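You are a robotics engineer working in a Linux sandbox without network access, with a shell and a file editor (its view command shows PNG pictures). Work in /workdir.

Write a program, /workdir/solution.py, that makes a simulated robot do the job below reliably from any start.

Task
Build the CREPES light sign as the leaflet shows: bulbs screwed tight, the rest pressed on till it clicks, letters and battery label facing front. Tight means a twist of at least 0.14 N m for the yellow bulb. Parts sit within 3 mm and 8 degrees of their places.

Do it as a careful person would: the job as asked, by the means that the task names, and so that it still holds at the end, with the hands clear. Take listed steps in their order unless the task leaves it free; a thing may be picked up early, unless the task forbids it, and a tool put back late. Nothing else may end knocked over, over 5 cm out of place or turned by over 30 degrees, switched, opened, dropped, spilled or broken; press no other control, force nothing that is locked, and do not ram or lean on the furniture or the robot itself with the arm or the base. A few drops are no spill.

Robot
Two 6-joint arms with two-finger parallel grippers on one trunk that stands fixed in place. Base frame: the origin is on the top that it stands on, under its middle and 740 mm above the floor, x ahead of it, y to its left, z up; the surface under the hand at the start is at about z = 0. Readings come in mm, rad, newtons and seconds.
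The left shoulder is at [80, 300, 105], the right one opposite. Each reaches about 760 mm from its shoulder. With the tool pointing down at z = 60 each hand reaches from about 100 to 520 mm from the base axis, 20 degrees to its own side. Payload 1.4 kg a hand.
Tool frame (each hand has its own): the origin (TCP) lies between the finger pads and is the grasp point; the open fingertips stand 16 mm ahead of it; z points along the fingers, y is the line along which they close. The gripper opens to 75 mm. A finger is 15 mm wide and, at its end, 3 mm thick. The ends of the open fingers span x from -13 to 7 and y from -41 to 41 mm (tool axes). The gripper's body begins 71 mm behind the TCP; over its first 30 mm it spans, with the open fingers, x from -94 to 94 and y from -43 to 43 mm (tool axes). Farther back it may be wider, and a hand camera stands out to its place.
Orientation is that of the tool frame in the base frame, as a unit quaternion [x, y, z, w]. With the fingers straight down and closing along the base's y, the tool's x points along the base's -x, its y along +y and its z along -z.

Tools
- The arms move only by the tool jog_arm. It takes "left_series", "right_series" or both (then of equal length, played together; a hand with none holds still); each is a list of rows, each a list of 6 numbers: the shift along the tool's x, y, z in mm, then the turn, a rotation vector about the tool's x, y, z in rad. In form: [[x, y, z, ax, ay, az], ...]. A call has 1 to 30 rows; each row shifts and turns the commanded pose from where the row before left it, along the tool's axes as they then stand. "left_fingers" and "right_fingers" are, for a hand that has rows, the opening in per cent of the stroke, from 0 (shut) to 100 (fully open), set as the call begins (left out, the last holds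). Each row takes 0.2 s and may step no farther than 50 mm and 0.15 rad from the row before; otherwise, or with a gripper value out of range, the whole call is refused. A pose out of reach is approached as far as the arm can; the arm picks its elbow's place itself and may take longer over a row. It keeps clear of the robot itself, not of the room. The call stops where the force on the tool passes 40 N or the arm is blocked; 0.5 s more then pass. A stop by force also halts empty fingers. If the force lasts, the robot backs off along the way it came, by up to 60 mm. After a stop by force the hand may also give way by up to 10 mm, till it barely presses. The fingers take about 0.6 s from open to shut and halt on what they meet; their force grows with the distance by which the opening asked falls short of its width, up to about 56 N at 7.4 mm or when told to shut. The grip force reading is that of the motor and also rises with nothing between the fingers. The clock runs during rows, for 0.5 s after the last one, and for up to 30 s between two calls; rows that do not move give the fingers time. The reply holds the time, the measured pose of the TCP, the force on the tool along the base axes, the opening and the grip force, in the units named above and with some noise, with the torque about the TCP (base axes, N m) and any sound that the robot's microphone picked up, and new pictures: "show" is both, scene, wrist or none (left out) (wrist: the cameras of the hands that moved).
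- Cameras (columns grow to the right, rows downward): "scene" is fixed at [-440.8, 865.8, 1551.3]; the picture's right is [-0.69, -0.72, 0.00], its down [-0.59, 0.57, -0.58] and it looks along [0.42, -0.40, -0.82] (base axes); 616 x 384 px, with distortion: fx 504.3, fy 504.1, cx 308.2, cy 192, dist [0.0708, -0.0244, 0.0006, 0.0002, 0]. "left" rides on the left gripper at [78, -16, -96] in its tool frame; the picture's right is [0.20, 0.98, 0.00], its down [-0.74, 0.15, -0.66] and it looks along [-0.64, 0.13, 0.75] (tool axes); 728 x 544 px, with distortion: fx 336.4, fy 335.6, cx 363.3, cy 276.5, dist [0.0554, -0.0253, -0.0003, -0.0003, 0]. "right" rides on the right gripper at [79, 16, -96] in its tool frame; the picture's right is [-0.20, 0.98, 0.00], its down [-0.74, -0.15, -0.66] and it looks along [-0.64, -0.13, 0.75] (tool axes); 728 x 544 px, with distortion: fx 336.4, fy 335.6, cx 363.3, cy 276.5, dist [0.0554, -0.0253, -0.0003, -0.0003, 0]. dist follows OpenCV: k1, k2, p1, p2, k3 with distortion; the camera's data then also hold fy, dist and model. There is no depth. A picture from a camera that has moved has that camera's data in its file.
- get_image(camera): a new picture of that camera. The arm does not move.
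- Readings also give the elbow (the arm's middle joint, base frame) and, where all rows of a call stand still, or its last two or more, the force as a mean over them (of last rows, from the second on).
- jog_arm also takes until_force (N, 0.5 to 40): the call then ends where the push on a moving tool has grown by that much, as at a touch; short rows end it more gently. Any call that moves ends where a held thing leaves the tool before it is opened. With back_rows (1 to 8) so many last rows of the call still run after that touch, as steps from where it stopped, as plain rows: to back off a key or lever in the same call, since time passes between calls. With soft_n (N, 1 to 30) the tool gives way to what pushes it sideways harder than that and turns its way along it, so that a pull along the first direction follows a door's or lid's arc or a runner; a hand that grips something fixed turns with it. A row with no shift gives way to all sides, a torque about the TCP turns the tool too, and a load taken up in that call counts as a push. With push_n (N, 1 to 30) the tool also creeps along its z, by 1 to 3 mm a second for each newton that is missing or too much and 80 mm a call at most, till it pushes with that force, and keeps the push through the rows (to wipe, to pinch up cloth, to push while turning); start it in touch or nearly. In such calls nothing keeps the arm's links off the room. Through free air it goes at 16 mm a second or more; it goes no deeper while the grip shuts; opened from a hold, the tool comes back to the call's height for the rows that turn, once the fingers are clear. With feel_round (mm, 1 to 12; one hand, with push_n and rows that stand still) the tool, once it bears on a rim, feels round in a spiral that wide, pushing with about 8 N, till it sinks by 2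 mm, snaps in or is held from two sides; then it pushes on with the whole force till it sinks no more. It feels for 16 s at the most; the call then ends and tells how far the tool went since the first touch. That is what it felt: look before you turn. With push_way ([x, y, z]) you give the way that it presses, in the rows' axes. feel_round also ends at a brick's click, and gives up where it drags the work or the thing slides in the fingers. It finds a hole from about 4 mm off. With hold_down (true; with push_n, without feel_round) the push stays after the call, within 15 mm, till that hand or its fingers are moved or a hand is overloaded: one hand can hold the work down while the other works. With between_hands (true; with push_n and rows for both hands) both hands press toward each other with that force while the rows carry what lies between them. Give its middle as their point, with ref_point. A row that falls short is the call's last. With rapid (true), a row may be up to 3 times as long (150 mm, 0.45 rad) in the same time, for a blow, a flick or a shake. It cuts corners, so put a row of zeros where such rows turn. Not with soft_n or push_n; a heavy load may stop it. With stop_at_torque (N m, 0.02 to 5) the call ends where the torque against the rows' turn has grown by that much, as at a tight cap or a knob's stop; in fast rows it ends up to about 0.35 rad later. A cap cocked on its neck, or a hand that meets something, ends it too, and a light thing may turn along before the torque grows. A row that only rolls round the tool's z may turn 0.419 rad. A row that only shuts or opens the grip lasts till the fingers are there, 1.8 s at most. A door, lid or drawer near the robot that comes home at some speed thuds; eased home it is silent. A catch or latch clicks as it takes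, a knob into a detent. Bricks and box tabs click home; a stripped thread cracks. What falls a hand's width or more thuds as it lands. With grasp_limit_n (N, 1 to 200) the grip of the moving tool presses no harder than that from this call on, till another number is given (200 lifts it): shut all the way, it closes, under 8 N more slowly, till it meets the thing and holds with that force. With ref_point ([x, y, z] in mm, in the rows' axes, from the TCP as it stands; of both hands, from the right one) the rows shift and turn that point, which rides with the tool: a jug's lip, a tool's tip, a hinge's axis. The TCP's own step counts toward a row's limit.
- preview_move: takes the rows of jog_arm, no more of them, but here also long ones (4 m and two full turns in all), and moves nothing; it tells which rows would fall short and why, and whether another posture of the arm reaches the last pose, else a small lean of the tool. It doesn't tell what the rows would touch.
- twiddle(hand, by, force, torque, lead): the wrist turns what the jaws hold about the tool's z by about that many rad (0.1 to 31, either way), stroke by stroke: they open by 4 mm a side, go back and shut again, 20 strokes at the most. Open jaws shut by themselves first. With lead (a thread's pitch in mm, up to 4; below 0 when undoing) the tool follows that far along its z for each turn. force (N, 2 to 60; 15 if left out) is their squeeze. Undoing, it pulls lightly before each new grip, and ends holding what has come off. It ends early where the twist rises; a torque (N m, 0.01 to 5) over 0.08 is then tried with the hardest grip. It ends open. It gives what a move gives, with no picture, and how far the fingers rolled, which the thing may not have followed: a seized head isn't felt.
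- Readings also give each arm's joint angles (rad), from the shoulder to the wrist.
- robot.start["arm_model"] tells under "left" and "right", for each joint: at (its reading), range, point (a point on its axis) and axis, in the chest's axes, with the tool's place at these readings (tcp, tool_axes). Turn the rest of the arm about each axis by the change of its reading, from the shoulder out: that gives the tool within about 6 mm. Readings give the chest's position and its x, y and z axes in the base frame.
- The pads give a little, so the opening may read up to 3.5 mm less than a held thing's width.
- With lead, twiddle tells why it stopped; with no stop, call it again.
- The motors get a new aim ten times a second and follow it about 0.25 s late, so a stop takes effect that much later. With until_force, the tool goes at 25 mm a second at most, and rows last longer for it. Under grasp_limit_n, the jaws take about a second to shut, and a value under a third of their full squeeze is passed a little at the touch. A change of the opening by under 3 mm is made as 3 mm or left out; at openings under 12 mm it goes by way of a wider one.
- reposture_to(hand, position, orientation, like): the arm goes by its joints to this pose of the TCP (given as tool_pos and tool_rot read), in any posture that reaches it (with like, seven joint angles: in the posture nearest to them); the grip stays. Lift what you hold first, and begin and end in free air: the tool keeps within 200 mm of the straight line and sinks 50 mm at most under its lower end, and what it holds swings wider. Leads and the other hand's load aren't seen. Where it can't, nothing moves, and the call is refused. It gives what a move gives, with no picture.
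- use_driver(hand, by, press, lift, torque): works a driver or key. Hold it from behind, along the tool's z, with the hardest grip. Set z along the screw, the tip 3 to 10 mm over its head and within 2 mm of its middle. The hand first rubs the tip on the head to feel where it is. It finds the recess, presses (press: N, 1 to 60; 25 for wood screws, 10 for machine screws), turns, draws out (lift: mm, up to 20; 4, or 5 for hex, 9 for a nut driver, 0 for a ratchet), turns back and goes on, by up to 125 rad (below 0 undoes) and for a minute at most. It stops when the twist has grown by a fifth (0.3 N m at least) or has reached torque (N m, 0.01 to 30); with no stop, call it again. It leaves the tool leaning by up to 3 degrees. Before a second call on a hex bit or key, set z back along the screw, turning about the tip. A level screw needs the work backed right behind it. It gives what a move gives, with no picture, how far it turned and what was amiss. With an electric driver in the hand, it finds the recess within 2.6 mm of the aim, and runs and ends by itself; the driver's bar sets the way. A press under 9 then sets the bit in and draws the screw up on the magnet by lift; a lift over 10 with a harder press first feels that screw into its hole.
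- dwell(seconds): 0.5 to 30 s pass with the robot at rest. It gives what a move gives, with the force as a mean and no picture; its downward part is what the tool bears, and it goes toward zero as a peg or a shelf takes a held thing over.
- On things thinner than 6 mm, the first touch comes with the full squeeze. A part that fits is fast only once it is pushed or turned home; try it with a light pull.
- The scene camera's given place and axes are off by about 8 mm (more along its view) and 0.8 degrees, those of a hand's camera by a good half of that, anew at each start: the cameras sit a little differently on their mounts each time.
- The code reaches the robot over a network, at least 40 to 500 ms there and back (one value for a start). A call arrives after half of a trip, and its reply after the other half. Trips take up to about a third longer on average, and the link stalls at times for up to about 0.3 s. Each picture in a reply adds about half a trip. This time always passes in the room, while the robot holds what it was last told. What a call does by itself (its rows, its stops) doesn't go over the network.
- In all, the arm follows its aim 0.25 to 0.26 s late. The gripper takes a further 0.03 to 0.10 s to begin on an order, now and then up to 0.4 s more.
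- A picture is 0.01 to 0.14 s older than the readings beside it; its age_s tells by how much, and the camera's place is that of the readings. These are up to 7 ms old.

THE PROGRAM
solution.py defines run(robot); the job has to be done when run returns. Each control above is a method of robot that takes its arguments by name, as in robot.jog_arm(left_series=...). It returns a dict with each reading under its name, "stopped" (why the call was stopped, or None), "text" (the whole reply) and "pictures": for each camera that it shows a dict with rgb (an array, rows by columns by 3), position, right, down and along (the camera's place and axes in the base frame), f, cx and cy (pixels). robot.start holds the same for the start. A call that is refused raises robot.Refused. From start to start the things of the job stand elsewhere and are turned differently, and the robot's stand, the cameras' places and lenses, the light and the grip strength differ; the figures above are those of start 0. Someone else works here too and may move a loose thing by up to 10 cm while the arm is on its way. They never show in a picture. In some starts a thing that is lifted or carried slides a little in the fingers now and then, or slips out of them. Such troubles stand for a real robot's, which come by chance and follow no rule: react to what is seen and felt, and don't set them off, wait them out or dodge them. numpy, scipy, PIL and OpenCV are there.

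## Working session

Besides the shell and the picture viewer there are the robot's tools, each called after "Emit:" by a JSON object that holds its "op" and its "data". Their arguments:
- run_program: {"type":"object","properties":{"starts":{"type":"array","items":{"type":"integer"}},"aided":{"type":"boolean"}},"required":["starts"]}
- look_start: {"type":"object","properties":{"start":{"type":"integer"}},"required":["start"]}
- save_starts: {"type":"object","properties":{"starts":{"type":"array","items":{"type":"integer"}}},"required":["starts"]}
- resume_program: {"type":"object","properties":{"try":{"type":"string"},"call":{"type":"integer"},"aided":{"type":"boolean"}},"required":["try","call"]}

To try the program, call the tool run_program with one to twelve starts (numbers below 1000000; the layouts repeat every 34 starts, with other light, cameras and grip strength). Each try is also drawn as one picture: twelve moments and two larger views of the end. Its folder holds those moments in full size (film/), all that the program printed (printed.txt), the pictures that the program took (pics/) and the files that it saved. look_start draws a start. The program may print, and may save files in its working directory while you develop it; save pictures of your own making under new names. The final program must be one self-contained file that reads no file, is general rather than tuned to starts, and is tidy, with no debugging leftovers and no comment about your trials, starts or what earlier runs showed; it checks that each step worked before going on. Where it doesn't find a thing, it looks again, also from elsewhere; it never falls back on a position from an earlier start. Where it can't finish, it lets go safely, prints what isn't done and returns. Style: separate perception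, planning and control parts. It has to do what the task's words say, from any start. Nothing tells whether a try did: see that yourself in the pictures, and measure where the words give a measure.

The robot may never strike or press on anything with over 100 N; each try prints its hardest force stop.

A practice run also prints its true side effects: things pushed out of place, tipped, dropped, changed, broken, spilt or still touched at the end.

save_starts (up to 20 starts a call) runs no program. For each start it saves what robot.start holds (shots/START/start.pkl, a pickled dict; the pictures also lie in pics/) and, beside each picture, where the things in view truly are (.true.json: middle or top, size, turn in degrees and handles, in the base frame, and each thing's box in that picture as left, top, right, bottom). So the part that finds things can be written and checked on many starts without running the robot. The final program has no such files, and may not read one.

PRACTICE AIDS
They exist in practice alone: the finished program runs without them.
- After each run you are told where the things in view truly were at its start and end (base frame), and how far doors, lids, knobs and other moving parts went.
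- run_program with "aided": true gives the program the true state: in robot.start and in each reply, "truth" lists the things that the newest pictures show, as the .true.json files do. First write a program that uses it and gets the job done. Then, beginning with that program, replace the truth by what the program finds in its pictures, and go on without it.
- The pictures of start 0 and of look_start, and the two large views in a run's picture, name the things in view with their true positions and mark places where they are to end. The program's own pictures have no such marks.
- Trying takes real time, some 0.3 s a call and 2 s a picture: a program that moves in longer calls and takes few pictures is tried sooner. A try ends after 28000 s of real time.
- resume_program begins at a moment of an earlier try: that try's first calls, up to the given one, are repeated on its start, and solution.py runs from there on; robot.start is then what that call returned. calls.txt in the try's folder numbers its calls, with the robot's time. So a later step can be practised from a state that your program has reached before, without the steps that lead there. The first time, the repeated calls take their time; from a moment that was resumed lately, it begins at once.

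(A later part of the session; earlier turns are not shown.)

```bash
cd /workdir; cat src/10*.py src/30*.py src/55*.py
```

```text
# ----------------------------------------------------------------------------------------------
# Geometry and arm kinematics (mm, rad; poses are 4 x 4 matrices and may be stacked)
# ----------------------------------------------------------------------------------------------

HANDS = ("left", "right")
SIDE = {"left": 1.0, "right": -1.0}
OTHER = {"left": "right", "right": "left"}
UP = np.array([0.0, 0.0, 1.0])

ARM_FOOT = np.array([60.0, 300.0, 105.0])
SHOULDER_OFFSET, UPPER_ARM, FOREARM, FOREARM_BEND, WRIST_LINK = 20.0, 264.0, 252.2, 0.2402, 74.0
WRIST_TO_TCP = np.array([44.0, 0.0, 166.2])
# The joints' ranges, narrowed to keep off the stretched elbow, the wrist's singularity and the trunk.
JOINT_LOW = np.array([-1.9, -0.9, 0.42, -1.536, 0.35, -2.059])
JOINT_HIGH = np.array([1.9, 2.059, 2.8, 1.536, 2.79, 2.059])


def turn(axis, angle):
    """Rotation matrices about a coordinate axis (0, 1 or 2)."""
    angle = np.asarray(angle, float)
    i, j = (axis + 1) % 3, (axis + 2) % 3
    out = np.zeros(angle.shape + (3, 3))
    out[..., axis, axis] = 1.0
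    out[..., i, i] = out[..., j, j] = np.cos(angle)
    out[..., j, i] = np.sin(angle)
    out[..., i, j] = -np.sin(angle)
    return out


def pose(rotation=np.eye(3), position=(0.0, 0.0, 0.0)):
    rotation, position = np.asarray(rotation, float), np.asarray(position, float)
    out = np.zeros(np.broadcast_shapes(rotation.shape[:-2], position.shape[:-1]) + (4, 4))
    out[..., :3, :3], out[..., :3, 3], out[..., 3, 3] = rotation, position, 1.0
    return out


def shift(x, y, z):
    return pose(position=(x, y, z))


def inverse(frame):
    rotation = np.swapaxes(frame[..., :3, :3], -1, -2)
    return pose(rotation, -np.einsum("...ij,...j->...i", rotation, frame[..., :3, 3]))


def carry(frame, points):
    """Points (..., n, 3) or one point, taken through one pose or a stack of poses."""
    points = np.asarray(points, float)
    if points.ndim == 1:
        return frame[..., :3, :3] @ points + frame[..., :3, 3]
    return points @ np.swapaxes(frame[..., :3, :3], -1, -2) + frame[..., None, :3, 3]


def on_table(x, y, yaw):
    x, y = np.broadcast_arrays(x, y)
    return pose(turn(2, yaw), np.stack([x, y, np.zeros(x.shape)], -1))


def heading(frame):
    return np.arctan2(frame[..., 1, 0], frame[..., 0, 0])


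def to_step(frame):
    """A pose as six numbers: shift, then rotation vector."""
    turns = Rotation.from_matrix(frame[..., :3, :3].reshape(-1, 3, 3)).as_rotvec()
    return np.concatenate([frame[..., :3, 3], turns.reshape(frame.shape[:-2] + (3,))], -1)


def from_step(step):
    return pose(Rotation.from_rotvec(step[3:]).as_matrix(), step[:3])


def blend(start, end, share):
    """The pose that share of the way along the straight line and the shortest turn."""
    return start @ from_step(share * to_step(inverse(start) @ end))


def apart(a, b):
    """Distance and angle between two poses."""
    step = to_step(inverse(a) @ b)
    return np.linalg.norm(step[:3]), np.linalg.norm(step[3:])


def unit(vectors):
    vectors = np.asarray(vectors, float)
    return vectors / np.maximum(np.linalg.norm(vectors, axis=-1, keepdims=True), 1e-9)


def wrap(angle):
    return (angle + np.pi) % (2 * np.pi) - np.pi


def swing(source, target):
    """The smallest rotation that takes one direction to another."""
    axis = np.cross(unit(source), unit(target))
    angle = np.arctan2(np.linalg.norm(axis), unit(source) @ unit(target))
    return Rotation.from_rotvec(unit(axis) * angle).as_matrix()


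def arm_chain(hand, joints):
    """The tool pose, and a point on each joint's axis and that axis, for stacked joint angles."""
    side = SIDE[hand]
    q = np.moveaxis(np.asarray(joints, float), -1, 0)
    yaw = turn(2, -side * q[0])
    foot = np.broadcast_to(ARM_FOOT * [1, side, 1], yaw.shape[:-1])
    shoulder = foot + SHOULDER_OFFSET * yaw[..., 0]
    elbow = shoulder + UPPER_ARM * (yaw @ turn(1, q[1]))[..., 2]
    knuckle = elbow + FOREARM * (yaw @ turn(1, q[1] + q[2] - FOREARM_BEND))[..., 2]
    pitched = yaw @ turn(1, q[1] + q[2] + q[3])
    wrist = knuckle + WRIST_LINK * pitched[..., 2]
    tool = pitched @ turn(0, -side * (q[4] - np.pi / 2)) @ turn(2, -side * q[5])
    points = np.stack([foot, shoulder, elbow, knuckle, wrist, wrist], -2)
    axes = np.stack([-side * yaw[..., 2], yaw[..., 1], yaw[..., 1], yaw[..., 1],
                     -side * pitched[..., 0], -side * tool[..., 2]], -2)
    return pose(tool, wrist + tool @ WRIST_TO_TCP), points, axes


def arm_pose(hand, joints):
    return arm_chain(hand, joints)[0]


def arm_joints(hand, tool):
    """Elbow-up joint angles for stacked tool poses; beyond reach the elbow bends the wrong way."""
    side = SIDE[hand]
    rotation = tool[..., :3, :3]
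    wrist = tool[..., :3, 3] - rotation @ WRIST_TO_TCP - ARM_FOOT * [1, side, 1]
    yaw = np.arctan2(wrist[..., 1], wrist[..., 0])
    local = turn(2, -yaw) @ rotation
    sway = -np.arcsin(np.clip(local[..., 1, 2], -1, 1))
    pitch = np.arctan2(local[..., 0, 2], local[..., 2, 2])
    roll = np.arctan2(local[..., 1, 0], local[..., 1, 1])
    out = np.hypot(wrist[..., 0], wrist[..., 1]) - SHOULDER_OFFSET - WRIST_LINK * np.sin(pitch)
    high = wrist[..., 2] - WRIST_LINK * np.cos(pitch)
    cosine = (out ** 2 + high ** 2 - UPPER_ARM ** 2 - FOREARM ** 2) / (2 * UPPER_ARM * FOREARM)
    bend = np.arccos(np.clip(cosine, -1, 1)) - np.clip(cosine - 1, 0, 1)
    lift = np.arctan2(out, high) - np.arctan2(FOREARM * np.sin(bend), UPPER_ARM + FOREARM * np.cos(bend))
    elbow = bend + FOREARM_BEND
    return np.stack([-side * yaw, lift, elbow, wrap(pitch - lift - elbow), np.pi / 2 - side * sway, -side * roll], -1)


def foot_distance(points):
    """How far points lie, along the table, from the nearer arm's foot."""
    return np.linalg.norm(points[..., None, :2] - ARM_FOOT[:2] * [[1, 1], [1, -1]], axis=-1).min(-1)


def body_gap(hand, joints):
    """How far (mm) a hand stays from where the robot would halt it, to keep clear of its own foot and post."""
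    tool, points, _ = arm_chain(hand, joints)
    offset = carry(tool, [-25.0, 0.0, -75.0]) - ARM_FOOT * [1, SIDE[hand], 0]
    foot = np.hypot(norm(offset[..., :2], axis=-1), np.maximum(offset[..., 2] - 80.0, 0.0))
    post = np.minimum(norm(points[..., 3:5, :2], axis=-1).min(-1), norm(tool[..., :2, 3], axis=-1))
    return np.minimum(foot - 175.0, post - 105.0)


def joint_room(joints):
    """How far (rad) stacked joint angles stay from their limits."""
    return np.minimum(joints - JOINT_LOW, JOINT_HIGH - joints).min(-1)
# ----------------------------------------------------------------------------------------------
# The kit: shapes of its parts (origin under the middle, x to the reader's right, y to the back)
# ----------------------------------------------------------------------------------------------

WORD = "CREPES"
FRONT_ROW, BACK_ROW, LOW_STEP, HIGH_STEP = -40.0, 45.0, 30.5, 62.0
SOCKETS, SHAFT, HOLDER = (-108.0, -36.0, 36.0, 108.0), -175.3, 179.0
LETTER_PLACES = 62.0 * (np.arange(6) - 2.5)
SOCKET_RIM, SHAFT_TOP, HOLDER_RIM, PEG_TOP = 49.4, 46.0, 52.6, 73.0
GLOBE_CENTRE, GLOBE_RADIUS = 46.5, 20.1
BLOCK_FLOOR, BLOCK_TOP = 4.0, 22.0
THREAD_START, THREAD_LENGTH, THREAD_PITCH = 41.5, 11.5, 3.6
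KIT_COUNTS = {"bulb": len(SOCKETS), "knob": 1, "battery": 1, **{letter: WORD.count(letter) for letter in WORD}}


@dataclass(eq=False)
class Seat:
    """A part's place on the base, and how far over it the part first meets the base."""
    name: str
    kind: str
    frame: np.ndarray
    lead: float


def seats():
    """The seats in the leaflet's order; that of a bulb is where its thread begins."""
    return [*(Seat(f"bulb {number}", "bulb", shift(x, FRONT_ROW, THREAD_START), SOCKET_RIM - THREAD_START)
              for number, x in enumerate(SOCKETS, 1)),
            Seat("knob", "knob", shift(SHAFT, FRONT_ROW, 33.5), SHAFT_TOP - 33.5),
            Seat("battery", "battery", shift(HOLDER, FRONT_ROW, LOW_STEP), HOLDER_RIM - LOW_STEP),
            *(Seat(f"letter {number} ({letter})", letter, shift(x, BACK_ROW, HIGH_STEP), PEG_TOP - HIGH_STEP)
              for number, (letter, x) in enumerate(zip(WORD, LETTER_PLACES), 1))]


def arc(x, y, rx, ry, first, last, count):
    angles = np.radians(np.linspace(first, last, count))
    return np.c_[x + rx * np.cos(angles), y + ry * np.sin(angles)]


def pen_stroke(path, width, cap):
    """The outline of a stroke along a path, with square ends that stand out by cap."""
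    ahead = unit(np.gradient(path, axis=0, edge_order=2))
    aside = ahead[np.r_[0, :len(path), -1], ::-1] * [width / 2, -width / 2]
    path = np.vstack([path[0] - cap * ahead[0], path, path[-1] + cap * ahead[-1]])
    return np.vstack([path + aside, (path - aside)[::-1]])


def glyph(letter):
    """The loops of a letter's red face, as (x, z) seen from the front."""
    stem = [(-23, 87), (-23, 17), (-11, 17), (-11, 44)]
    eye = np.vstack([[(-11, 75)], arc(1.6, 65.5, 9.5, 9.5, 90, -90, 9), [(-11, 56)]])
    return {
        "C": [pen_stroke(np.vstack([arc(0.9, 63, 18, 18, 42.5, 180, 10), arc(0.9, 40, 18, 18, 180, 317.5, 10)]), 12, 6)],
        "E": [[(-22.4, 17), (22.4, 17), (22.4, 28.7), (-10.8, 28.7), (-10.8, 46.2), (16.2, 46.2), (16.2, 57.8),
               (-10.8, 57.8), (-10.8, 75.4), (22.4, 75.4), (22.4, 87), (-22.4, 87)]],
        "P": [np.vstack([stem, arc(1.6, 65.5, 21.5, 21.5, -90, 90, 13)]), eye],
        "R": [np.vstack([stem, [(-3.8, 44), (9, 17), (22.3, 17)], arc(1.6, 65.5, 21.5, 21.5, -70, 90, 12)]), eye],
        "S": [pen_stroke(np.vstack([arc(0, 66.3, 16.7, 14.7, 32.5, 245.5, 15),
                                    arc(0, 36.9, 16.7, 14.7, 65.5, -147.5, 15)]), 12, 2.5)],
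    }[letter]


def letter_model(letter):
    face = Prism(glyph(letter), -10, 10, RED, frame=pose(turn(0, np.pi / 2)))
    return Model([box(-25, 25, -15, 15, 0, 17, BLACK, 0.6), face], 2.5)


def bulb_model():
    globe = arc(0, GLOBE_CENTRE, GLOBE_RADIUS, GLOBE_RADIUS, -39, 89.9, 13)
    globe[-1, 0] = 0.0
    return Model([Lathe([(0, 0), (6.7, 0), (12.95, 5.8), (12.95, 21.2), (0, 21.2)], STEEL),
                  Lathe(np.vstack([[(0, 21.2), (12.5, 21.2), (13.9, 29)], globe]), YELLOW)], 2.0)


def globe_model():
    globe = arc(0, GLOBE_CENTRE, GLOBE_RADIUS, GLOBE_RADIUS, -89.9, 89.9, 19)
    globe[[0, -1], 0] = 0.0
    return Model([Lathe(globe, YELLOW)], 2.0)


def knob_model():
    return Model([Lathe([(0, 0), (14, 0), (14, 19.5), (12.5, 21), (0, 21)], PALE)], 1.8)


def battery_model():
    return Model([box(-20, 20, -14, 14, 0, 75, PALE, 2.0)], 2.5)


def base_model():
    ring = [(13.5, LOW_STEP), (18.5, LOW_STEP), (18.5, SOCKET_RIM), (15.1, SOCKET_RIM), (13.5, SOCKET_RIM - 1.5)]
    holder = [rectangle(-24.3, 24.3, -18.4, 18.4), rectangle(-20.4, 20.4, -14.3, 14.3)[::-1]]
    solids = [box(-210, 210, -74.9, 74.9, 0, LOW_STEP, BLUE, 1.5),
              box(-210, 210, 15, 74.9, LOW_STEP - 4, HIGH_STEP, BLUE, 1.5),
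              Prism(holder, LOW_STEP, HOLDER_RIM, BLACK, 0.3, shift(HOLDER, FRONT_ROW, 0)),
              rod(SHAFT, FRONT_ROW, 6.8, LOW_STEP, 33.5, STEEL), pin(SHAFT, FRONT_ROW, 2.9, 33.5, SHAFT_TOP, STEEL)]
    solids += [Lathe(ring, BLACK, shift(x, FRONT_ROW, 0)) for x in SOCKETS]
    solids += [rod(x, FRONT_ROW, 4, LOW_STEP - 1, 31, BRASS) for x in SOCKETS]
    solids += [pin(x + dx, BACK_ROW, 2.65, HIGH_STEP, PEG_TOP, BRASS) for x in LETTER_PLACES for dx in (-13, 13)]
    return Model(solids, 4.0)


# Sections of a finger in the tool frame: z, front x, back x, inner face, outer face at front and at back.
FINGER = [(16.2, 6.7, -5.5, 0.0, 2.8, 2.8), (-12.2, 8.3, -26.6, 0.0, 6.6, 2.5), (-54.6, 9.4, -65.8, 3.0, 23.2, 8.0)]
FINGER_ROOT = (-66.0, 10.0, -100.0, 0.0, 23.0, 12.0)
STROKE = 75.0


def finger_rings(sections, side):
    return np.array([[(front, side * inner, z), (front, side * thick, z), (back, side * thin, z),
                      (back, side * inner, z)] for z, front, back, inner, thick, thin in sections])


def fingers_model(sides, gap):
    rings = [finger_rings(FINGER, side) + [0, side * gap / 2, 0] for side in sides]
    model = Model([Hull(ring[k:k + 2].reshape(-1, 3), BLACK) for ring in rings for k in (0, 1)], 2.0)
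    model.sharp[:] = False
    return model
# ----------------------------------------------------------------------------------------------
# Planning: the hand's shape, and how each kind of part can rest and be gripped
# ----------------------------------------------------------------------------------------------


def lattice(corners, counts):
    """Points that fill a quadrilateral (4 corners) or the faces of a hexahedron (two rings of 4)."""
    corners = np.asarray(corners, float).reshape(-1, 4, 3)
    u, v, w = (axis.ravel()[:, None] for axis in np.meshgrid(*(np.linspace(0, 1, n) for n in counts), indexing="ij"))
    rings = [(1 - v) * ((1 - u) * ring[0] + u * ring[1]) + v * ((1 - u) * ring[3] + u * ring[2]) for ring in corners]
    outside = np.any(np.hstack([u, v, w]) % 1 == 0, 1)
    return ((1 - w) * rings[0] + w * rings[-1])[outside]


def block_corners(x0, x1, y0, y1, z0, z1):
    return np.array([[(x, y, z) for x, y in rectangle(x0, x1, y0, y1)] for z in (z0, z1)], float)


class HandShape:
    """Points on a gripper, its camera and its arm."""

    CAMERA_PROFILE = [(70, -103), (87, -88), (101, -105), (84, -121)]

    def __init__(self, hand):
        self.hand = hand
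        fingers = []
        for side in (-1, 1):
            rings = finger_rings(FINGER + [FINGER_ROOT], side)
            fingers.append(np.vstack([lattice(rings[k:k + 2], counts)
                                      for k, counts in enumerate([(2, 3, 5), (2, 4, 4), (2, 4, 2)])]))
        camera = [[(x, -16 * SIDE[hand] + dy, z) for x, z in self.CAMERA_PROFILE] for dy in (-14, 14)]
        drum = [(-44 + 36 * np.cos(a), 36 * np.sin(a), z) for a in np.arange(8) * np.pi / 4 for z in (-125, -160, -195)]
        body = np.vstack([lattice(block_corners(-96, 14, -43, 43, -101, -69), (5, 4, 2)), lattice(camera, (2, 2, 2)),
                          [(40, -8 * SIDE[hand], -100)], drum])
        self.points = np.vstack(fingers + [body])
        self.spread = np.concatenate([np.full(len(fingers[0]), -0.5), np.full(len(fingers[1]), 0.5), np.zeros(len(body))])
        self.points, keep = np.unique(np.round(np.c_[self.points, self.spread], 1), axis=0, return_index=True)
        self.points, self.spread = self.points[:, :3], self.spread[keep]
        self.margins = 0.03 * np.linalg.norm(self.points, axis=1)

    def opened(self, gap):
        return self.points + np.multiply.outer(np.multiply.outer(gap, self.spread), [0.0, 1.0, 0.0])

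    def forearm(self, joints):
        """Points round the forearm and the wrist, in the room."""
        places = arm_chain(self.hand, joints)[1]
        elbow, knuckle = places[..., 2:3, :], places[..., 3:4, :]
        middles = knuckle + np.array([0.0, 0.25, 0.5, 0.75])[:, None] * (elbow - knuckle)
        around = 42.0 * np.vstack([np.eye(3)[:2], -np.eye(3)])
        return (middles[..., None, :] + around).reshape(middles.shape[:-2] + (-1, 3))


@dataclass
class Grip:
    """A tool pose in a part's own frame; firm grips may press the part home."""
    tool: np.ndarray
    width: float
    cost: float
    firm: bool


def grips_round(skin, closing, point, lead, leans, cost=0.0, firm_within=-1.0):
    """Grips closing along x (0) or y (1) with a point that far ahead of the TCP, leaning from straight down."""
    grips = []
    for lean, flip in product(np.radians(leans), (0.0, np.pi)):
        rotation = turn(closing, lean) @ turn(2, np.pi / 2 * (1 - closing) + flip) @ turn(1, np.pi)
        tool = pose(rotation, point) @ shift(0, 0, -lead)
        x, y, z = carry(inverse(tool), skin).T
        back = np.interp(-z, [-section[0] for section in FINGER], [section[2] for section in FINGER])
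        between, pads = (z < 16) & (x < 8) & (x > back - 1), (z < 15) & (z > -22) & (np.abs(x) < 6.5)
        if pads.sum() < 10 or z.min() < -58:
            continue
        low, high = y[pads].min(), y[pads].max()
        if y[between].min() > low - 1.1 and y[between].max() < high + 1.1:
            firm = abs(lean) <= np.radians(firm_within)
            grips.append(Grip(tool @ shift(0, (low + high) / 2, 0), high - low + 1, cost, firm))
    return grips


def resting(model, rotation):
    """The pose of a model so turned that it touches the table, with its middle over the origin."""
    middle = rotation @ model.middle
    return pose(rotation, [-middle[0], -middle[1], -(model.points @ rotation[2] - model.radius[:, 0]).min()])


@dataclass
class Kind:
    """A kind of part. It may be left in its first few rests; a round one looks alike after any spin about z."""
    name: str
    model: Model
    colour: int
    rests: list
    layovers: int
    grips: list
    squeeze: float
    least_area: float
    round: bool = False
    skin: np.ndarray = field(init=False)
    shell: np.ndarray = field(init=False)

    def __post_init__(self):
        self.rests = [resting(self.model, rotation) for rotation in self.rests]
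        self.skin, self.shell = self.model.skin(2), self.model.skin(9)

    def yaws(self, rest):
        """The turns on the table that make it look different."""
        return [0.0] if self.round and rest[2, 2] > 0.9 else np.radians(np.arange(0, 360, 10))


QUARTER = np.pi / 2
STAND_UP_LEANS = np.array([-130, -120, -110, -100, -90, -80, -70, -65, -60, -55, -50, -42])


def letter_kind(letter):
    model = letter_model(letter)
    skin, lying = model.skin(1), QUARTER + np.arctan2(5, 70)
    height = {"C": 72, "E": 78, "P": 67, "R": 67, "S": 72}[letter]
    grips = grips_round(skin, 0, (0, 0, height), 10, np.concatenate([STAND_UP_LEANS, -STAND_UP_LEANS]), 0.1)
    grips += grips_round(skin, 0, (0, 0, height), 4, [-32, -24, -16, -8, 8, 16, 24, 32], 0.45, 45)
    grips += grips_round(skin, 0, (0, 0, 8.5), 7, np.outer([-1, 1], np.arange(60, 141, 10)).ravel(), 0.1)
    grips += grips_round(skin, 1, (0, 0, 81), -6, np.arange(-50, 51, 7.1), 0.0, 45)
    grips += grips_round(skin, 1, (0, 0, 75), 0, [-110, -90, -70, -60, 60, 70, 90, 110], 0.2)
    rests = [turn(0, lying), np.eye(3), turn(0, -lying), turn(1, -QUARTER), turn(1, QUARTER)]
    return Kind(letter, model, RED, rests, 2, grips, 45.0, 700.0)


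def battery_kind():
    model = battery_model()
    skin, grips = model.skin(1), []
    for height, upright in ((64, 0), (11, 180)):
        grips += grips_round(skin, 0, (0, 0, height), 6, upright + np.concatenate([STAND_UP_LEANS, -STAND_UP_LEANS]), 0.1)
        for closing in (0, 1):
            grips += grips_round(skin, closing, (0, 0, height), 0, upright + np.arange(-40, 41, 8), 0.0, 45)
        grips += grips_round(skin, 1, (0, 0, height), 0, upright + np.array([-110, -90, -70, -60, 60, 70, 90, 110]), 0.2)
    grips += grips_round(skin, 0, (0, 0, 37.5), 6, np.outer([-1, 1], np.arange(50, 131, 10)).ravel(), 0.1)
    rests = [turn(0, QUARTER), np.eye(3), turn(0, -QUARTER), turn(0, np.pi), turn(1, QUARTER), turn(1, -QUARTER)]
    return Kind("battery", model, PALE, rests, 3, grips, 45.0, 800.0)


def knob_kind():
    model = knob_model()
    grips = grips_round(model.skin(1), 1, (0, 0, 12), 8, np.arange(-48, 49, 8), 0.0, 45)
    grips += grips_round(model.skin(1), 1, (0, 0, 10.5), 8, np.outer([-1, 1], np.arange(56, 181, 12)).ravel(), 0.2)
    return Kind("knob", model, PALE, [np.eye(3), turn(1, QUARTER)], 1, grips, 40.0, 250.0, True)


def bulb_kind():
    model = bulb_model()
    grips = grips_round(model.skin(1), 1, (0, 0, GLOBE_CENTRE), 3, np.arange(-64, 65, 8), 0.0, 90)
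    kind = Kind("bulb", model, YELLOW, [np.eye(3), turn(1, QUARTER - 0.16)], 0, grips, 20.0, 600.0, True)
    kind.rests[0] = shift(0, 0, BLOCK_FLOOR)
    return kind


def kit():
    kinds = [bulb_kind(), knob_kind(), battery_kind()] + [letter_kind(letter) for letter in sorted(set(WORD))]
    return {kind.name: kind for kind in kinds}
```

```bash
cd /workdir; cat src/60*.py src/65*.py src/66*.py src/78*.py
```

```text
# ----------------------------------------------------------------------------------------------
# Planning: free space and the ways through it
# ----------------------------------------------------------------------------------------------

MAP_CELL, MAP_CORNER, MAP_SHAPE = 2.5, np.array([-200.0, -800.0]), (480, 640)
LEAST_ROOM, LEAST_CLEARANCE = 0.03, 2.5


def map_cells(points):
    cells = ((points[..., :2] - MAP_CORNER) / MAP_CELL).astype(np.int32)
    return cells[..., 0].clip(0, MAP_SHAPE[0] - 1), cells[..., 1].clip(0, MAP_SHAPE[1] - 1)


def stamp_column(heights, x, y, radius, top):
    mark = np.zeros(MAP_SHAPE, np.uint8)
    row, col = map_cells(np.array([x, y]))
    cv2.circle(mark, (int(col), int(row)), int(radius / MAP_CELL), 1, -1)
    np.maximum(heights, mark * np.int16(top), out=heights)


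def stamp_points(heights, points):
    np.maximum.at(heights, map_cells(points), points[:, 2].astype(np.int16) + 1)


class Terrain:
    """The heights of all that stands on the table, widened in steps to tell how clear a point is."""

    STEPS = np.array([0, 1, 2, 3, 5, 7, 10])

    def __init__(self, heights):
        self.heights = np.stack([cv2.dilate(heights, disc(step)) for step in self.STEPS], -1)
        self.heights[self.heights == 0] = -100

    def clearance(self, points, margins=0.0):
        """The least clearance (mm, up to 25) of each set of points; the table top counts three times as far."""
        over = points[..., 2:].astype(np.float32) - self.heights[map_cells(points)]
        beside = np.minimum(over, (self.STEPS * MAP_CELL).astype(np.float32)).max(-1)
        return np.minimum(beside - margins, 3 * (points[..., 2] - margins)).min(-1)


class Reach:
    """What one arm can do in a given terrain; joints are readings, poses are true."""

    def __init__(self, shape, calibration, terrain):
        self.hand, self.shape, self.calibration, self.terrain = shape.hand, shape, calibration, terrain

    def joints(self, tools):
        return self.calibration.read_joints(self.hand, tools)

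    def room(self, tools):
        """How far (rad) the arm stays from its joints' limits, or as much from the robot's body."""
        joints = self.joints(tools)
        return np.minimum(joint_room(joints), LEAST_ROOM + body_gap(self.hand, joints) / 300.0)

    def hand_clearance(self, tools, gaps):
        return self.terrain.clearance(carry(tools, self.shape.opened(gaps)), self.shape.margins)

    def clearance(self, joints, gap, load=None):
        """Of the hand, the forearm and the points (tool frame) of what it holds."""
        tools = self.calibration.true_tool(self.hand, joints)
        least = np.minimum(self.hand_clearance(tools, gap), self.terrain.clearance(self.shape.forearm(joints)))
        least = np.minimum(least, body_gap(self.hand, joints))
        if load is not None:
            points = carry(tools, load)
            least = np.minimum(least, np.minimum(self.terrain.clearance(points), points[..., 2].min(-1) - 3.0))
        return least

    def eased(self, tool):
        """The pose, leant outward about the TCP as far as the wrist needs it."""
        for _ in range(12):
            joints = self.joints(tool)
            excess = joints[3] - JOINT_HIGH[3] + 0.02
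            if excess <= 0:
                break
            axis = arm_chain(self.hand, joints)[2][3]
            tool = pose(Rotation.from_rotvec(-axis * (0.5 * excess + 0.004)).as_matrix() @ tool[:3, :3], tool[:3, 3])
        return tool

    def raised(self, joints, rise, draw_in=0.0):
        tool = arm_pose(self.hand, joints)
        inward = unit((ARM_FOOT * [1, SIDE[self.hand], 1] - tool[:3, 3]) * [1, 1, 0])
        moved = arm_joints(self.hand, shift(*(rise * UP + draw_in * inward)) @ tool)
        moved[[0, 4, 5]] = joints[[0, 4, 5]]
        return np.clip(moved, JOINT_LOW + 0.02, JOINT_HIGH - 0.02)

    def route(self, start, end, gap, load=None):
        """Joint angles, closely spaced, along a free way from start to end; None if none is found."""
        heights = [arm_pose(self.hand, joints)[2, 3] for joints in (start, end)]
        ways = [[start, end]]
        for draw_in, rise in product((0.0, 90.0), (0.0, 35.0, 70.0, 110.0, 160.0, 230.0)):
            tops = [self.raised(joints, max(heights) + rise - height, draw_in) for joints, height in zip((start, end), heights)]
            ways.append([start, *tops, end])
        for rise, share in product((60.0, 130.0), (0.0, 1.0)):
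            first, last = self.raised(start, rise), self.raised(end, rise)
            high = self.raised((first + last) / 2, 80.0, 80.0)
            ways.append([start, first, np.where(np.arange(6) < 4, high, last * share + first * (1 - share)), last, end])
        best, best_spare = None, -np.inf
        for corners in ways:
            path = np.vstack([np.linspace(a, b, 2 + int(np.abs(b - a).max() / 0.025))[1:]
                              for a, b in zip(corners, corners[1:])])
            path = np.vstack([start, path])
            clear = self.clearance(path, gap, load)
            places = arm_pose(self.hand, path)[:, :3, 3]
            gone = np.concatenate([[0.0], np.cumsum(np.linalg.norm(np.diff(places, axis=0), axis=1))])
            wanted = np.minimum(17.0, np.minimum(clear[0] + 0.12 * gone, clear[-1] + 0.12 * (gone[-1] - gone)) - 2.0)
            spare = np.min(clear - wanted)
            if spare >= 0:
                return path
            if spare > best_spare and clear.min() >= min(LEAST_CLEARANCE, clear[0] - 1.0, clear[-1] - 1.0):
                best, best_spare = path, spare
        return best
# ----------------------------------------------------------------------------------------------
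# Planning: chains of transfers that bring a part to its seat
# ----------------------------------------------------------------------------------------------

SPINS = pose(turn(2, np.arange(24) * np.pi / 12))
BACK_OFF = 42.0


def opening_for(width, tight=False):
    return np.minimum(width + (9.0 if tight else 22.0), STROKE)


@dataclass
class Station:
    """Poses in which a part may be left, how far it must go straight up there, what that costs, and the seat there."""
    poses: np.ndarray
    lift: float
    cost: float = 0.0
    seat: Seat = None


@dataclass
class Transfer:
    """One hand takes the part from one pose and leaves it in another, at a station."""
    hand: str
    grip: Grip
    source: np.ndarray
    target: np.ndarray
    station: Station


class TransferPlanner:
    """The cheapest chain from the first station to the last; clearances are checked only as they are needed."""

    def __init__(self, kind, reaches, stations, shunned=(), direct=True):
        self.kind, self.reaches, self.stations = kind, reaches, stations
        self.poses = np.concatenate([station.poses for station in stations])
        sizes = [len(station.poses) for station in stations]
        self.station = np.repeat(np.arange(len(stations)), sizes)
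        self.lift = np.repeat([station.lift for station in stations], sizes)
        self.fee = np.repeat([station.cost for station in stations], sizes)
        self.first, self.last = self.station == 0, self.station == len(stations) - 1
        self.tools = np.array([grip.tool for grip in kind.grips])
        self.widths = np.array([grip.width for grip in kind.grips])
        self.costs = np.stack([self._reach_costs(reaches[hand]) for hand in HANDS], 1)
        lean = np.arccos(np.clip(-self.tools[:, 2, 2], -1, 1))
        firm = np.array([grip.firm for grip in kind.grips])
        self.costs[self.last] += np.where(firm, 2.5 * lean ** 2, np.inf)
        self.costs[self.first] += np.where(firm & (not direct), np.inf, 0.0)
        for hand, grip in shunned:
            self.costs[self.first, HANDS.index(hand)] += [0.6 * (other is grip) for other in kind.grips]
        self.checked = np.zeros(self.costs.shape[:2], bool)

    def _reach_costs(self, reach):
        costs = np.full((len(self.poses), len(self.tools)), np.inf)
        tools = self.poses[:, None] @ self.tools
        foot = ARM_FOOT[:2] * [1, SIDE[reach.hand]]
        likely = (tools[..., 2, 2] < -0.25) & (np.linalg.norm(tools[..., :2, 3] - foot, axis=-1) < 770)
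        likely[likely] = joint_room(arm_joints(reach.hand, tools[likely])) > -0.15
        lifted = tools[likely]
        lifted[:, 2, 3] += np.broadcast_to(self.lift[:, None], likely.shape)[likely]
        room = np.minimum(reach.room(tools[likely]), reach.room(lifted))
        least = np.where(self.first | self.last, LEAST_ROOM, 0.08)[np.nonzero(likely)[0]]
        costs[likely] = np.where(room > least, 12 * np.maximum(0.2 - room, 0) ** 2, np.inf)
        return costs + [grip.cost for grip in self.kind.grips]

    def _check(self, index, side):
        """Adds the cost of nearness to obstacles for all grips of one hand at one pose."""
        reach, costs = self.reaches[HANDS[side]], self.costs[index, side]
        open_ = np.flatnonzero(np.isfinite(costs))
        tools = self.poses[index] @ self.tools[open_]
        gaps = opening_for(self.widths[open_], self.last[index])
        clear = np.min([reach.hand_clearance(tools @ shift(0, 0, -back), gaps) for back in (0, 20, BACK_OFF)], 0)
        least = LEAST_CLEARANCE if self.first[index] or self.last[index] else 5.0
        costs[open_] += np.where(clear > least, 0.005 * np.maximum(14 - clear, 0) ** 2, np.inf)
        self.checked[index, side] = True

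    def _cheapest(self):
        """The least cost as far as is known, and (source, side, grip, target) of each transfer in that chain."""
        costs = self.costs.reshape(len(self.poses), -1)
        arrived, rounds, best = np.where(self.first, 0.0, np.inf), [], (np.inf, 0, 0)
        for count in range(1, 6):
            if count >= best[0]:
                break
            taking = arrived[:, None] + costs
            sources = taking.argmin(0)
            leaving = taking.min(0) + costs
            columns, arrived = leaving.argmin(1), leaving.min(1) + 1.0 + self.fee
            origins = np.arange(len(arrived))
            goal = np.flatnonzero(self.last)[arrived[self.last].argmin()]
            best = min(best, (arrived[goal], count, goal))
            if self.kind.round:
                order = np.lexsort((arrived, self.station))
                origins = order[np.searchsorted(self.station[order], self.station)]
            arrived = np.where(self.first | self.last, np.inf, arrived[origins])
            rounds.append((sources, columns, origins))
        chain, target = [], best[2]
        for number in reversed(range(best[1] if np.isfinite(best[0]) else 0)):
            sources, columns, _ = rounds[number]
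            source = sources[columns[target]]
            chain.insert(0, (source, *divmod(columns[target], len(self.tools)), target))
            target = rounds[number - 1][2][source]
        return best[0], chain

    def plan(self):
        """The cost and the transfers; there are none if no chain is possible."""
        for index, side in product(np.flatnonzero(self.first | self.last), (0, 1)):
            self._check(index, side)
        while True:
            cost, chain = self._cheapest()
            doubtful = {(index, side) for source, side, _, target in chain for index in (source, target)
                        if not self.checked[index, side]}
            if not doubtful:
                return cost, [Transfer(HANDS[side], self.kind.grips[grip], self.poses[source], self.poses[target],
                                       self.stations[self.station[target]]) for source, side, grip, target in chain]
            for index, side in doubtful:
                for other in np.flatnonzero((self.station == self.station[index]) & ~self.checked[:, side]):
                    self._check(other, side)
# ----------------------------------------------------------------------------------------------
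# Planning: turning a bulb, and drawing a far part nearer
# ----------------------------------------------------------------------------------------------

SWEEP_STEP = np.radians(5.0)


def sinking(tools, sunk, deepest):
    """The poses of a stroke as they follow the thread down from that deep."""
    depths = sunk + np.arange(len(tools)) * SWEEP_STEP * THREAD_PITCH / (2 * np.pi)
    return pose(position=-np.outer(np.minimum(depths, deepest), UP)) @ tools


def longest_stroke(reach, axis, tool, gap):
    """The poses of the longest clockwise turn that a tool pose can make about a frame's z, from wherever."""
    tools = axis @ pose(turn(2, -SWEEP_STEP * np.arange(144))) @ inverse(axis) @ tool
    free = (reach.room(tools) > 0.05) & (reach.joints(tools)[:, 2] > 0.6)
    free[free] = reach.hand_clearance(tools[free], gap) > 2.0
    labels, count = ndimage.label(free)
    return tools[labels == 1 + np.argmax(np.bincount(labels)[1:])][:46] if count else tools[:0]


def best_stroke(reaches, bulb, gap, tried):
    """The hand and the tool poses that turn a standing bulb with the fewest strokes and the least lean."""
    options = []
    for hand, lean in product(HANDS, np.radians(np.arange(-48, 49, 4))):
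        tool = bulb @ pose(turn(1, np.pi + lean), GLOBE_CENTRE * UP) @ shift(0, 0, -2)
        tools = longest_stroke(reaches[hand], bulb, tool, gap)
        options.append((len(tools) * 0.75 ** tried.count(hand) - 20 * abs(lean), hand, tools))
    return max(options, key=lambda option: option[0])[1:]


@dataclass
class Drag:
    """A tool pose with the shut fingertips on top of a part, and the pull along the table."""
    hand: str
    tool: np.ndarray
    pull: np.ndarray


def plan_drag(reaches, kind, frame, random):
    """The steepest way to draw a part toward an arm over free table, or None."""
    skin, shell = carry(frame, kind.skin), carry(frame, kind.shell)
    top = skin[skin[:, 2] > skin[:, 2].max() - 2.5]
    contact = np.append(top[:, :2].mean(0), top[:, 2].max())
    options = []
    for hand, aside, length in product(HANDS, (0.0, -0.4, 0.4, -0.8, 0.8, -1.2, 1.2), (120.0, 70.0)):
        reach, outward = reaches[hand], contact - ARM_FOOT * [1, SIDE[hand], 1]
        azimuth = np.arctan2(outward[1], outward[0])
        pull = turn(2, azimuth + aside) @ [-length, 0.0, 0.0]
        along = pose(position=np.outer(np.linspace(0, 1, 7), pull))
        room_beside = reach.terrain.clearance(carry(along, shell * [1, 1, 0] + 9 * UP))
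        if room_beside[1:].min() < min(room_beside[0], 15.0) or room_beside[-1] < 12.0:
            continue
        for tilt, roll in product(np.radians(np.arange(20, 80, 5)), (0.0, QUARTER, -QUARTER)):
            tool = pose(turn(2, azimuth) @ turn(1, np.pi - tilt) @ turn(2, roll), contact) @ shift(0, 0, -15)
            tools = np.concatenate([along @ tool, [shift(0, 0, 15) @ tool, tool @ shift(0, 0, -BACK_OFF)]])
            if reach.room(tools).min() > 0.05 and reach.hand_clearance(tools, 0.0).min() > 4.0:
                cost = tilt + 0.3 * abs(aside) + 0.1 * abs(roll) - length / 200 + random.uniform(0, 0.1)
                options.append((cost, Drag(hand, tool, pull)))
                break
    return min(options, key=lambda option: option[0], default=(0.0, None))[1]
# ----------------------------------------------------------------------------------------------
# Perception: what is known of the table
# ----------------------------------------------------------------------------------------------

LEVELS, TALLEST, WALL = (0, 45, 70, 100, 135, 175, 220), 275, 900
ZONE_MARGIN = 120.0


class Room:
    """The parts, the sign's base, and a bound on the height of all else; places not seen count as taken."""

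    def __init__(self, calibration, base):
        self.calibration, self.base, self.base_skin = calibration, base, base.skin(2)
        self.things, self.lost, self.seats = [], [], seats()
        self.landmarks = [np.array([x, side * y]) for side in (-1, 1) for x, y in ((-60, 360), (260, 420), (420, 300))]
        self.fixtures, self.accounted = np.zeros((2,) + MAP_SHAPE, np.int16)
        for x, y, radius, top in ((0, 0, 45, WALL), (ARM_FOOT[0], ARM_FOOT[1], 62, 150), (ARM_FOOT[0], -ARM_FOOT[1], 62, 150)):
            stamp_column(self.fixtures, x, y, radius, top)
            stamp_column(self.fixtures, x, y, 1.4 * radius, 20)
            stamp_column(self.accounted, x, y, 2.2 * radius, TALLEST)
        self.forget_space()

    def forget_space(self):
        self.ceiling = np.full(np.divide(MAP_SHAPE, 2).astype(int), TALLEST, np.int16)

    def carve(self, picture, floor):
        """Lowers the bound wherever a picture looks through empty space, for each pixel down to its floor."""
        for level in LEVELS:
            cells = np.argwhere(self.ceiling > level)
            points = np.c_[MAP_CORNER + 2 * MAP_CELL * (cells + 0.5), np.full(len(cells), level)]
            pixels = picture.pixels_of(points)
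            through = picture.shows(pixels) & (unit(picture.camera[:3, 3] - points)[:, 2] > 0.38)
            through[through] = floor[tuple(pixels[through, ::-1].round().astype(int).T)] <= level
            self.ceiling[tuple(cells[through].T)] = level

    def unexplained(self):
        """The bound on heights, but for what the base, the parts and the robot account for."""
        accounted, ceiling = self.accounted.copy(), self.ceiling.repeat(2, 0).repeat(2, 1)
        if self.calibration.sightings:
            outline = np.int32(map_cells(carry(self.calibration.base, self.base.corners * [1.1, 1.3, 0]))[::-1]).T.copy()
            cv2.fillConvexPoly(accounted, cv2.convexHull(outline), 100)
        return ceiling * (ceiling > np.maximum(accounted, self.accounted))

    def lacks(self, kind):
        return KIT_COUNTS[kind.name] - sum(thing.kind is kind for thing in self.things)

    def loose(self, kind):
        return [thing for thing in self.things if thing.kind is kind and not thing.seated]

    def empty_seats(self, kind):
        return [seat for seat in self.seats if seat.kind == kind.name and all(thing.seat is not seat for thing in self.things)]

    def follow_base(self):
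        """Moves the parts that stand on the base along with it."""
        for thing in self.things:
            if thing.seat:
                thing.pose = self.calibration.base @ thing.seat.frame @ shift(0, 0, (thing.pose - thing.seat.frame)[2, 3])

    def enter(self, thing):
        self.things.append(thing)
        self.landmarks.append(thing.middle[:2])
        stamp_column(self.accounted, *thing.middle[:2], 25 + 0.5 * np.ptp(carry(thing.pose, thing.kind.shell)[:, :2], 0).max(), 100)
        self.lost = [other for other in self.lost if self.lacks(other.kind)]
        if thing.kind.name == "bulb" and thing.upright and not thing.seat:
            stamp_column(self.fixtures, *thing.middle[:2], 54, BLOCK_TOP + 1)

    def lose(self, thing):
        """Strikes a part off; bulbs that stand in one block go astray together."""
        in_block = [other for other in self.loose(thing.kind) if thing.kind.name == "bulb" and other.seat is None
                    and abs(other.pose[2, 3] - BLOCK_FLOOR) < 8]
        for other in in_block if thing in in_block else [thing]:
            self.things.remove(other)
            self.lost.append(other)

    def rename(self, thing, kind):
        """Settles which letter a part is; the least credible one of that kind takes over its former name."""
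        namesakes = [other for other in self.loose(kind) if other.credit < np.inf]
        if kind is not thing.kind and not self.lacks(kind):
            if not namesakes:
                return
            min(namesakes, key=lambda other: other.credit).kind = thing.kind
        thing.kind, thing.credit = kind, np.inf

    def zone(self, margin):
        """The part of the room round the robot and the kit; walls may stand beyond it."""
        places = list(self.landmarks)
        if self.calibration.sightings:
            places += list(carry(self.calibration.base, self.base.corners)[:, :2])
        hull = cv2.convexHull(np.int32(map_cells(np.array(places))[::-1]).T.copy())
        zone = cv2.fillConvexPoly(np.zeros(MAP_SHAPE, np.uint8), hull, 1)
        return cv2.polylines(zone, [hull], True, 1, int(2 * margin / MAP_CELL)) > 0

    def heights(self, without=None):
        others = self.unexplained()
        others = cv2.dilate(cv2.morphologyEx(others * (others > LEVELS[1]), cv2.MORPH_OPEN, disc(3)), disc(7))
        heights = np.where(self.zone(ZONE_MARGIN), np.maximum(others, self.fixtures), np.int16(WALL))
        if self.calibration.sightings:
            stamp_points(heights, carry(self.calibration.base, self.base_skin))
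        for thing in self.things:
            if thing is not without:
                stamp_points(heights, carry(thing.pose, thing.kind.skin))
        for thing in self.lost:
            stamp_column(heights, *thing.middle[:2], 140, 90 if thing.upright else 40)
        return heights

    def free_spots(self, without, count=26):
        """Places on the bare table, with their distance from anything else, the roomiest first."""
        bare = cv2.morphologyEx(np.uint8(self.unexplained() == 0), cv2.MORPH_CLOSE, disc(4))
        free = (self.heights(without) == 0) & (bare > 0)
        places = np.mgrid[120:640:20, -580:581:20].reshape(2, -1).T.astype(float)
        width = ndimage.distance_transform_edt(free)[map_cells(places)] * MAP_CELL
        radius = foot_distance(places)
        merit = np.where((width > 48) & (radius > 170) & (radius < 570), np.minimum(width, 130), -1.0)
        merit *= self.zone(30.0)[map_cells(places)]
        spots = []
        while len(spots) < count and merit.max() > 0:
            best = merit.argmax()
            spots.append((places[best], width[best]))
            merit[np.linalg.norm(places - places[best], axis=1) < 70] = -1.0
        return spots
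```

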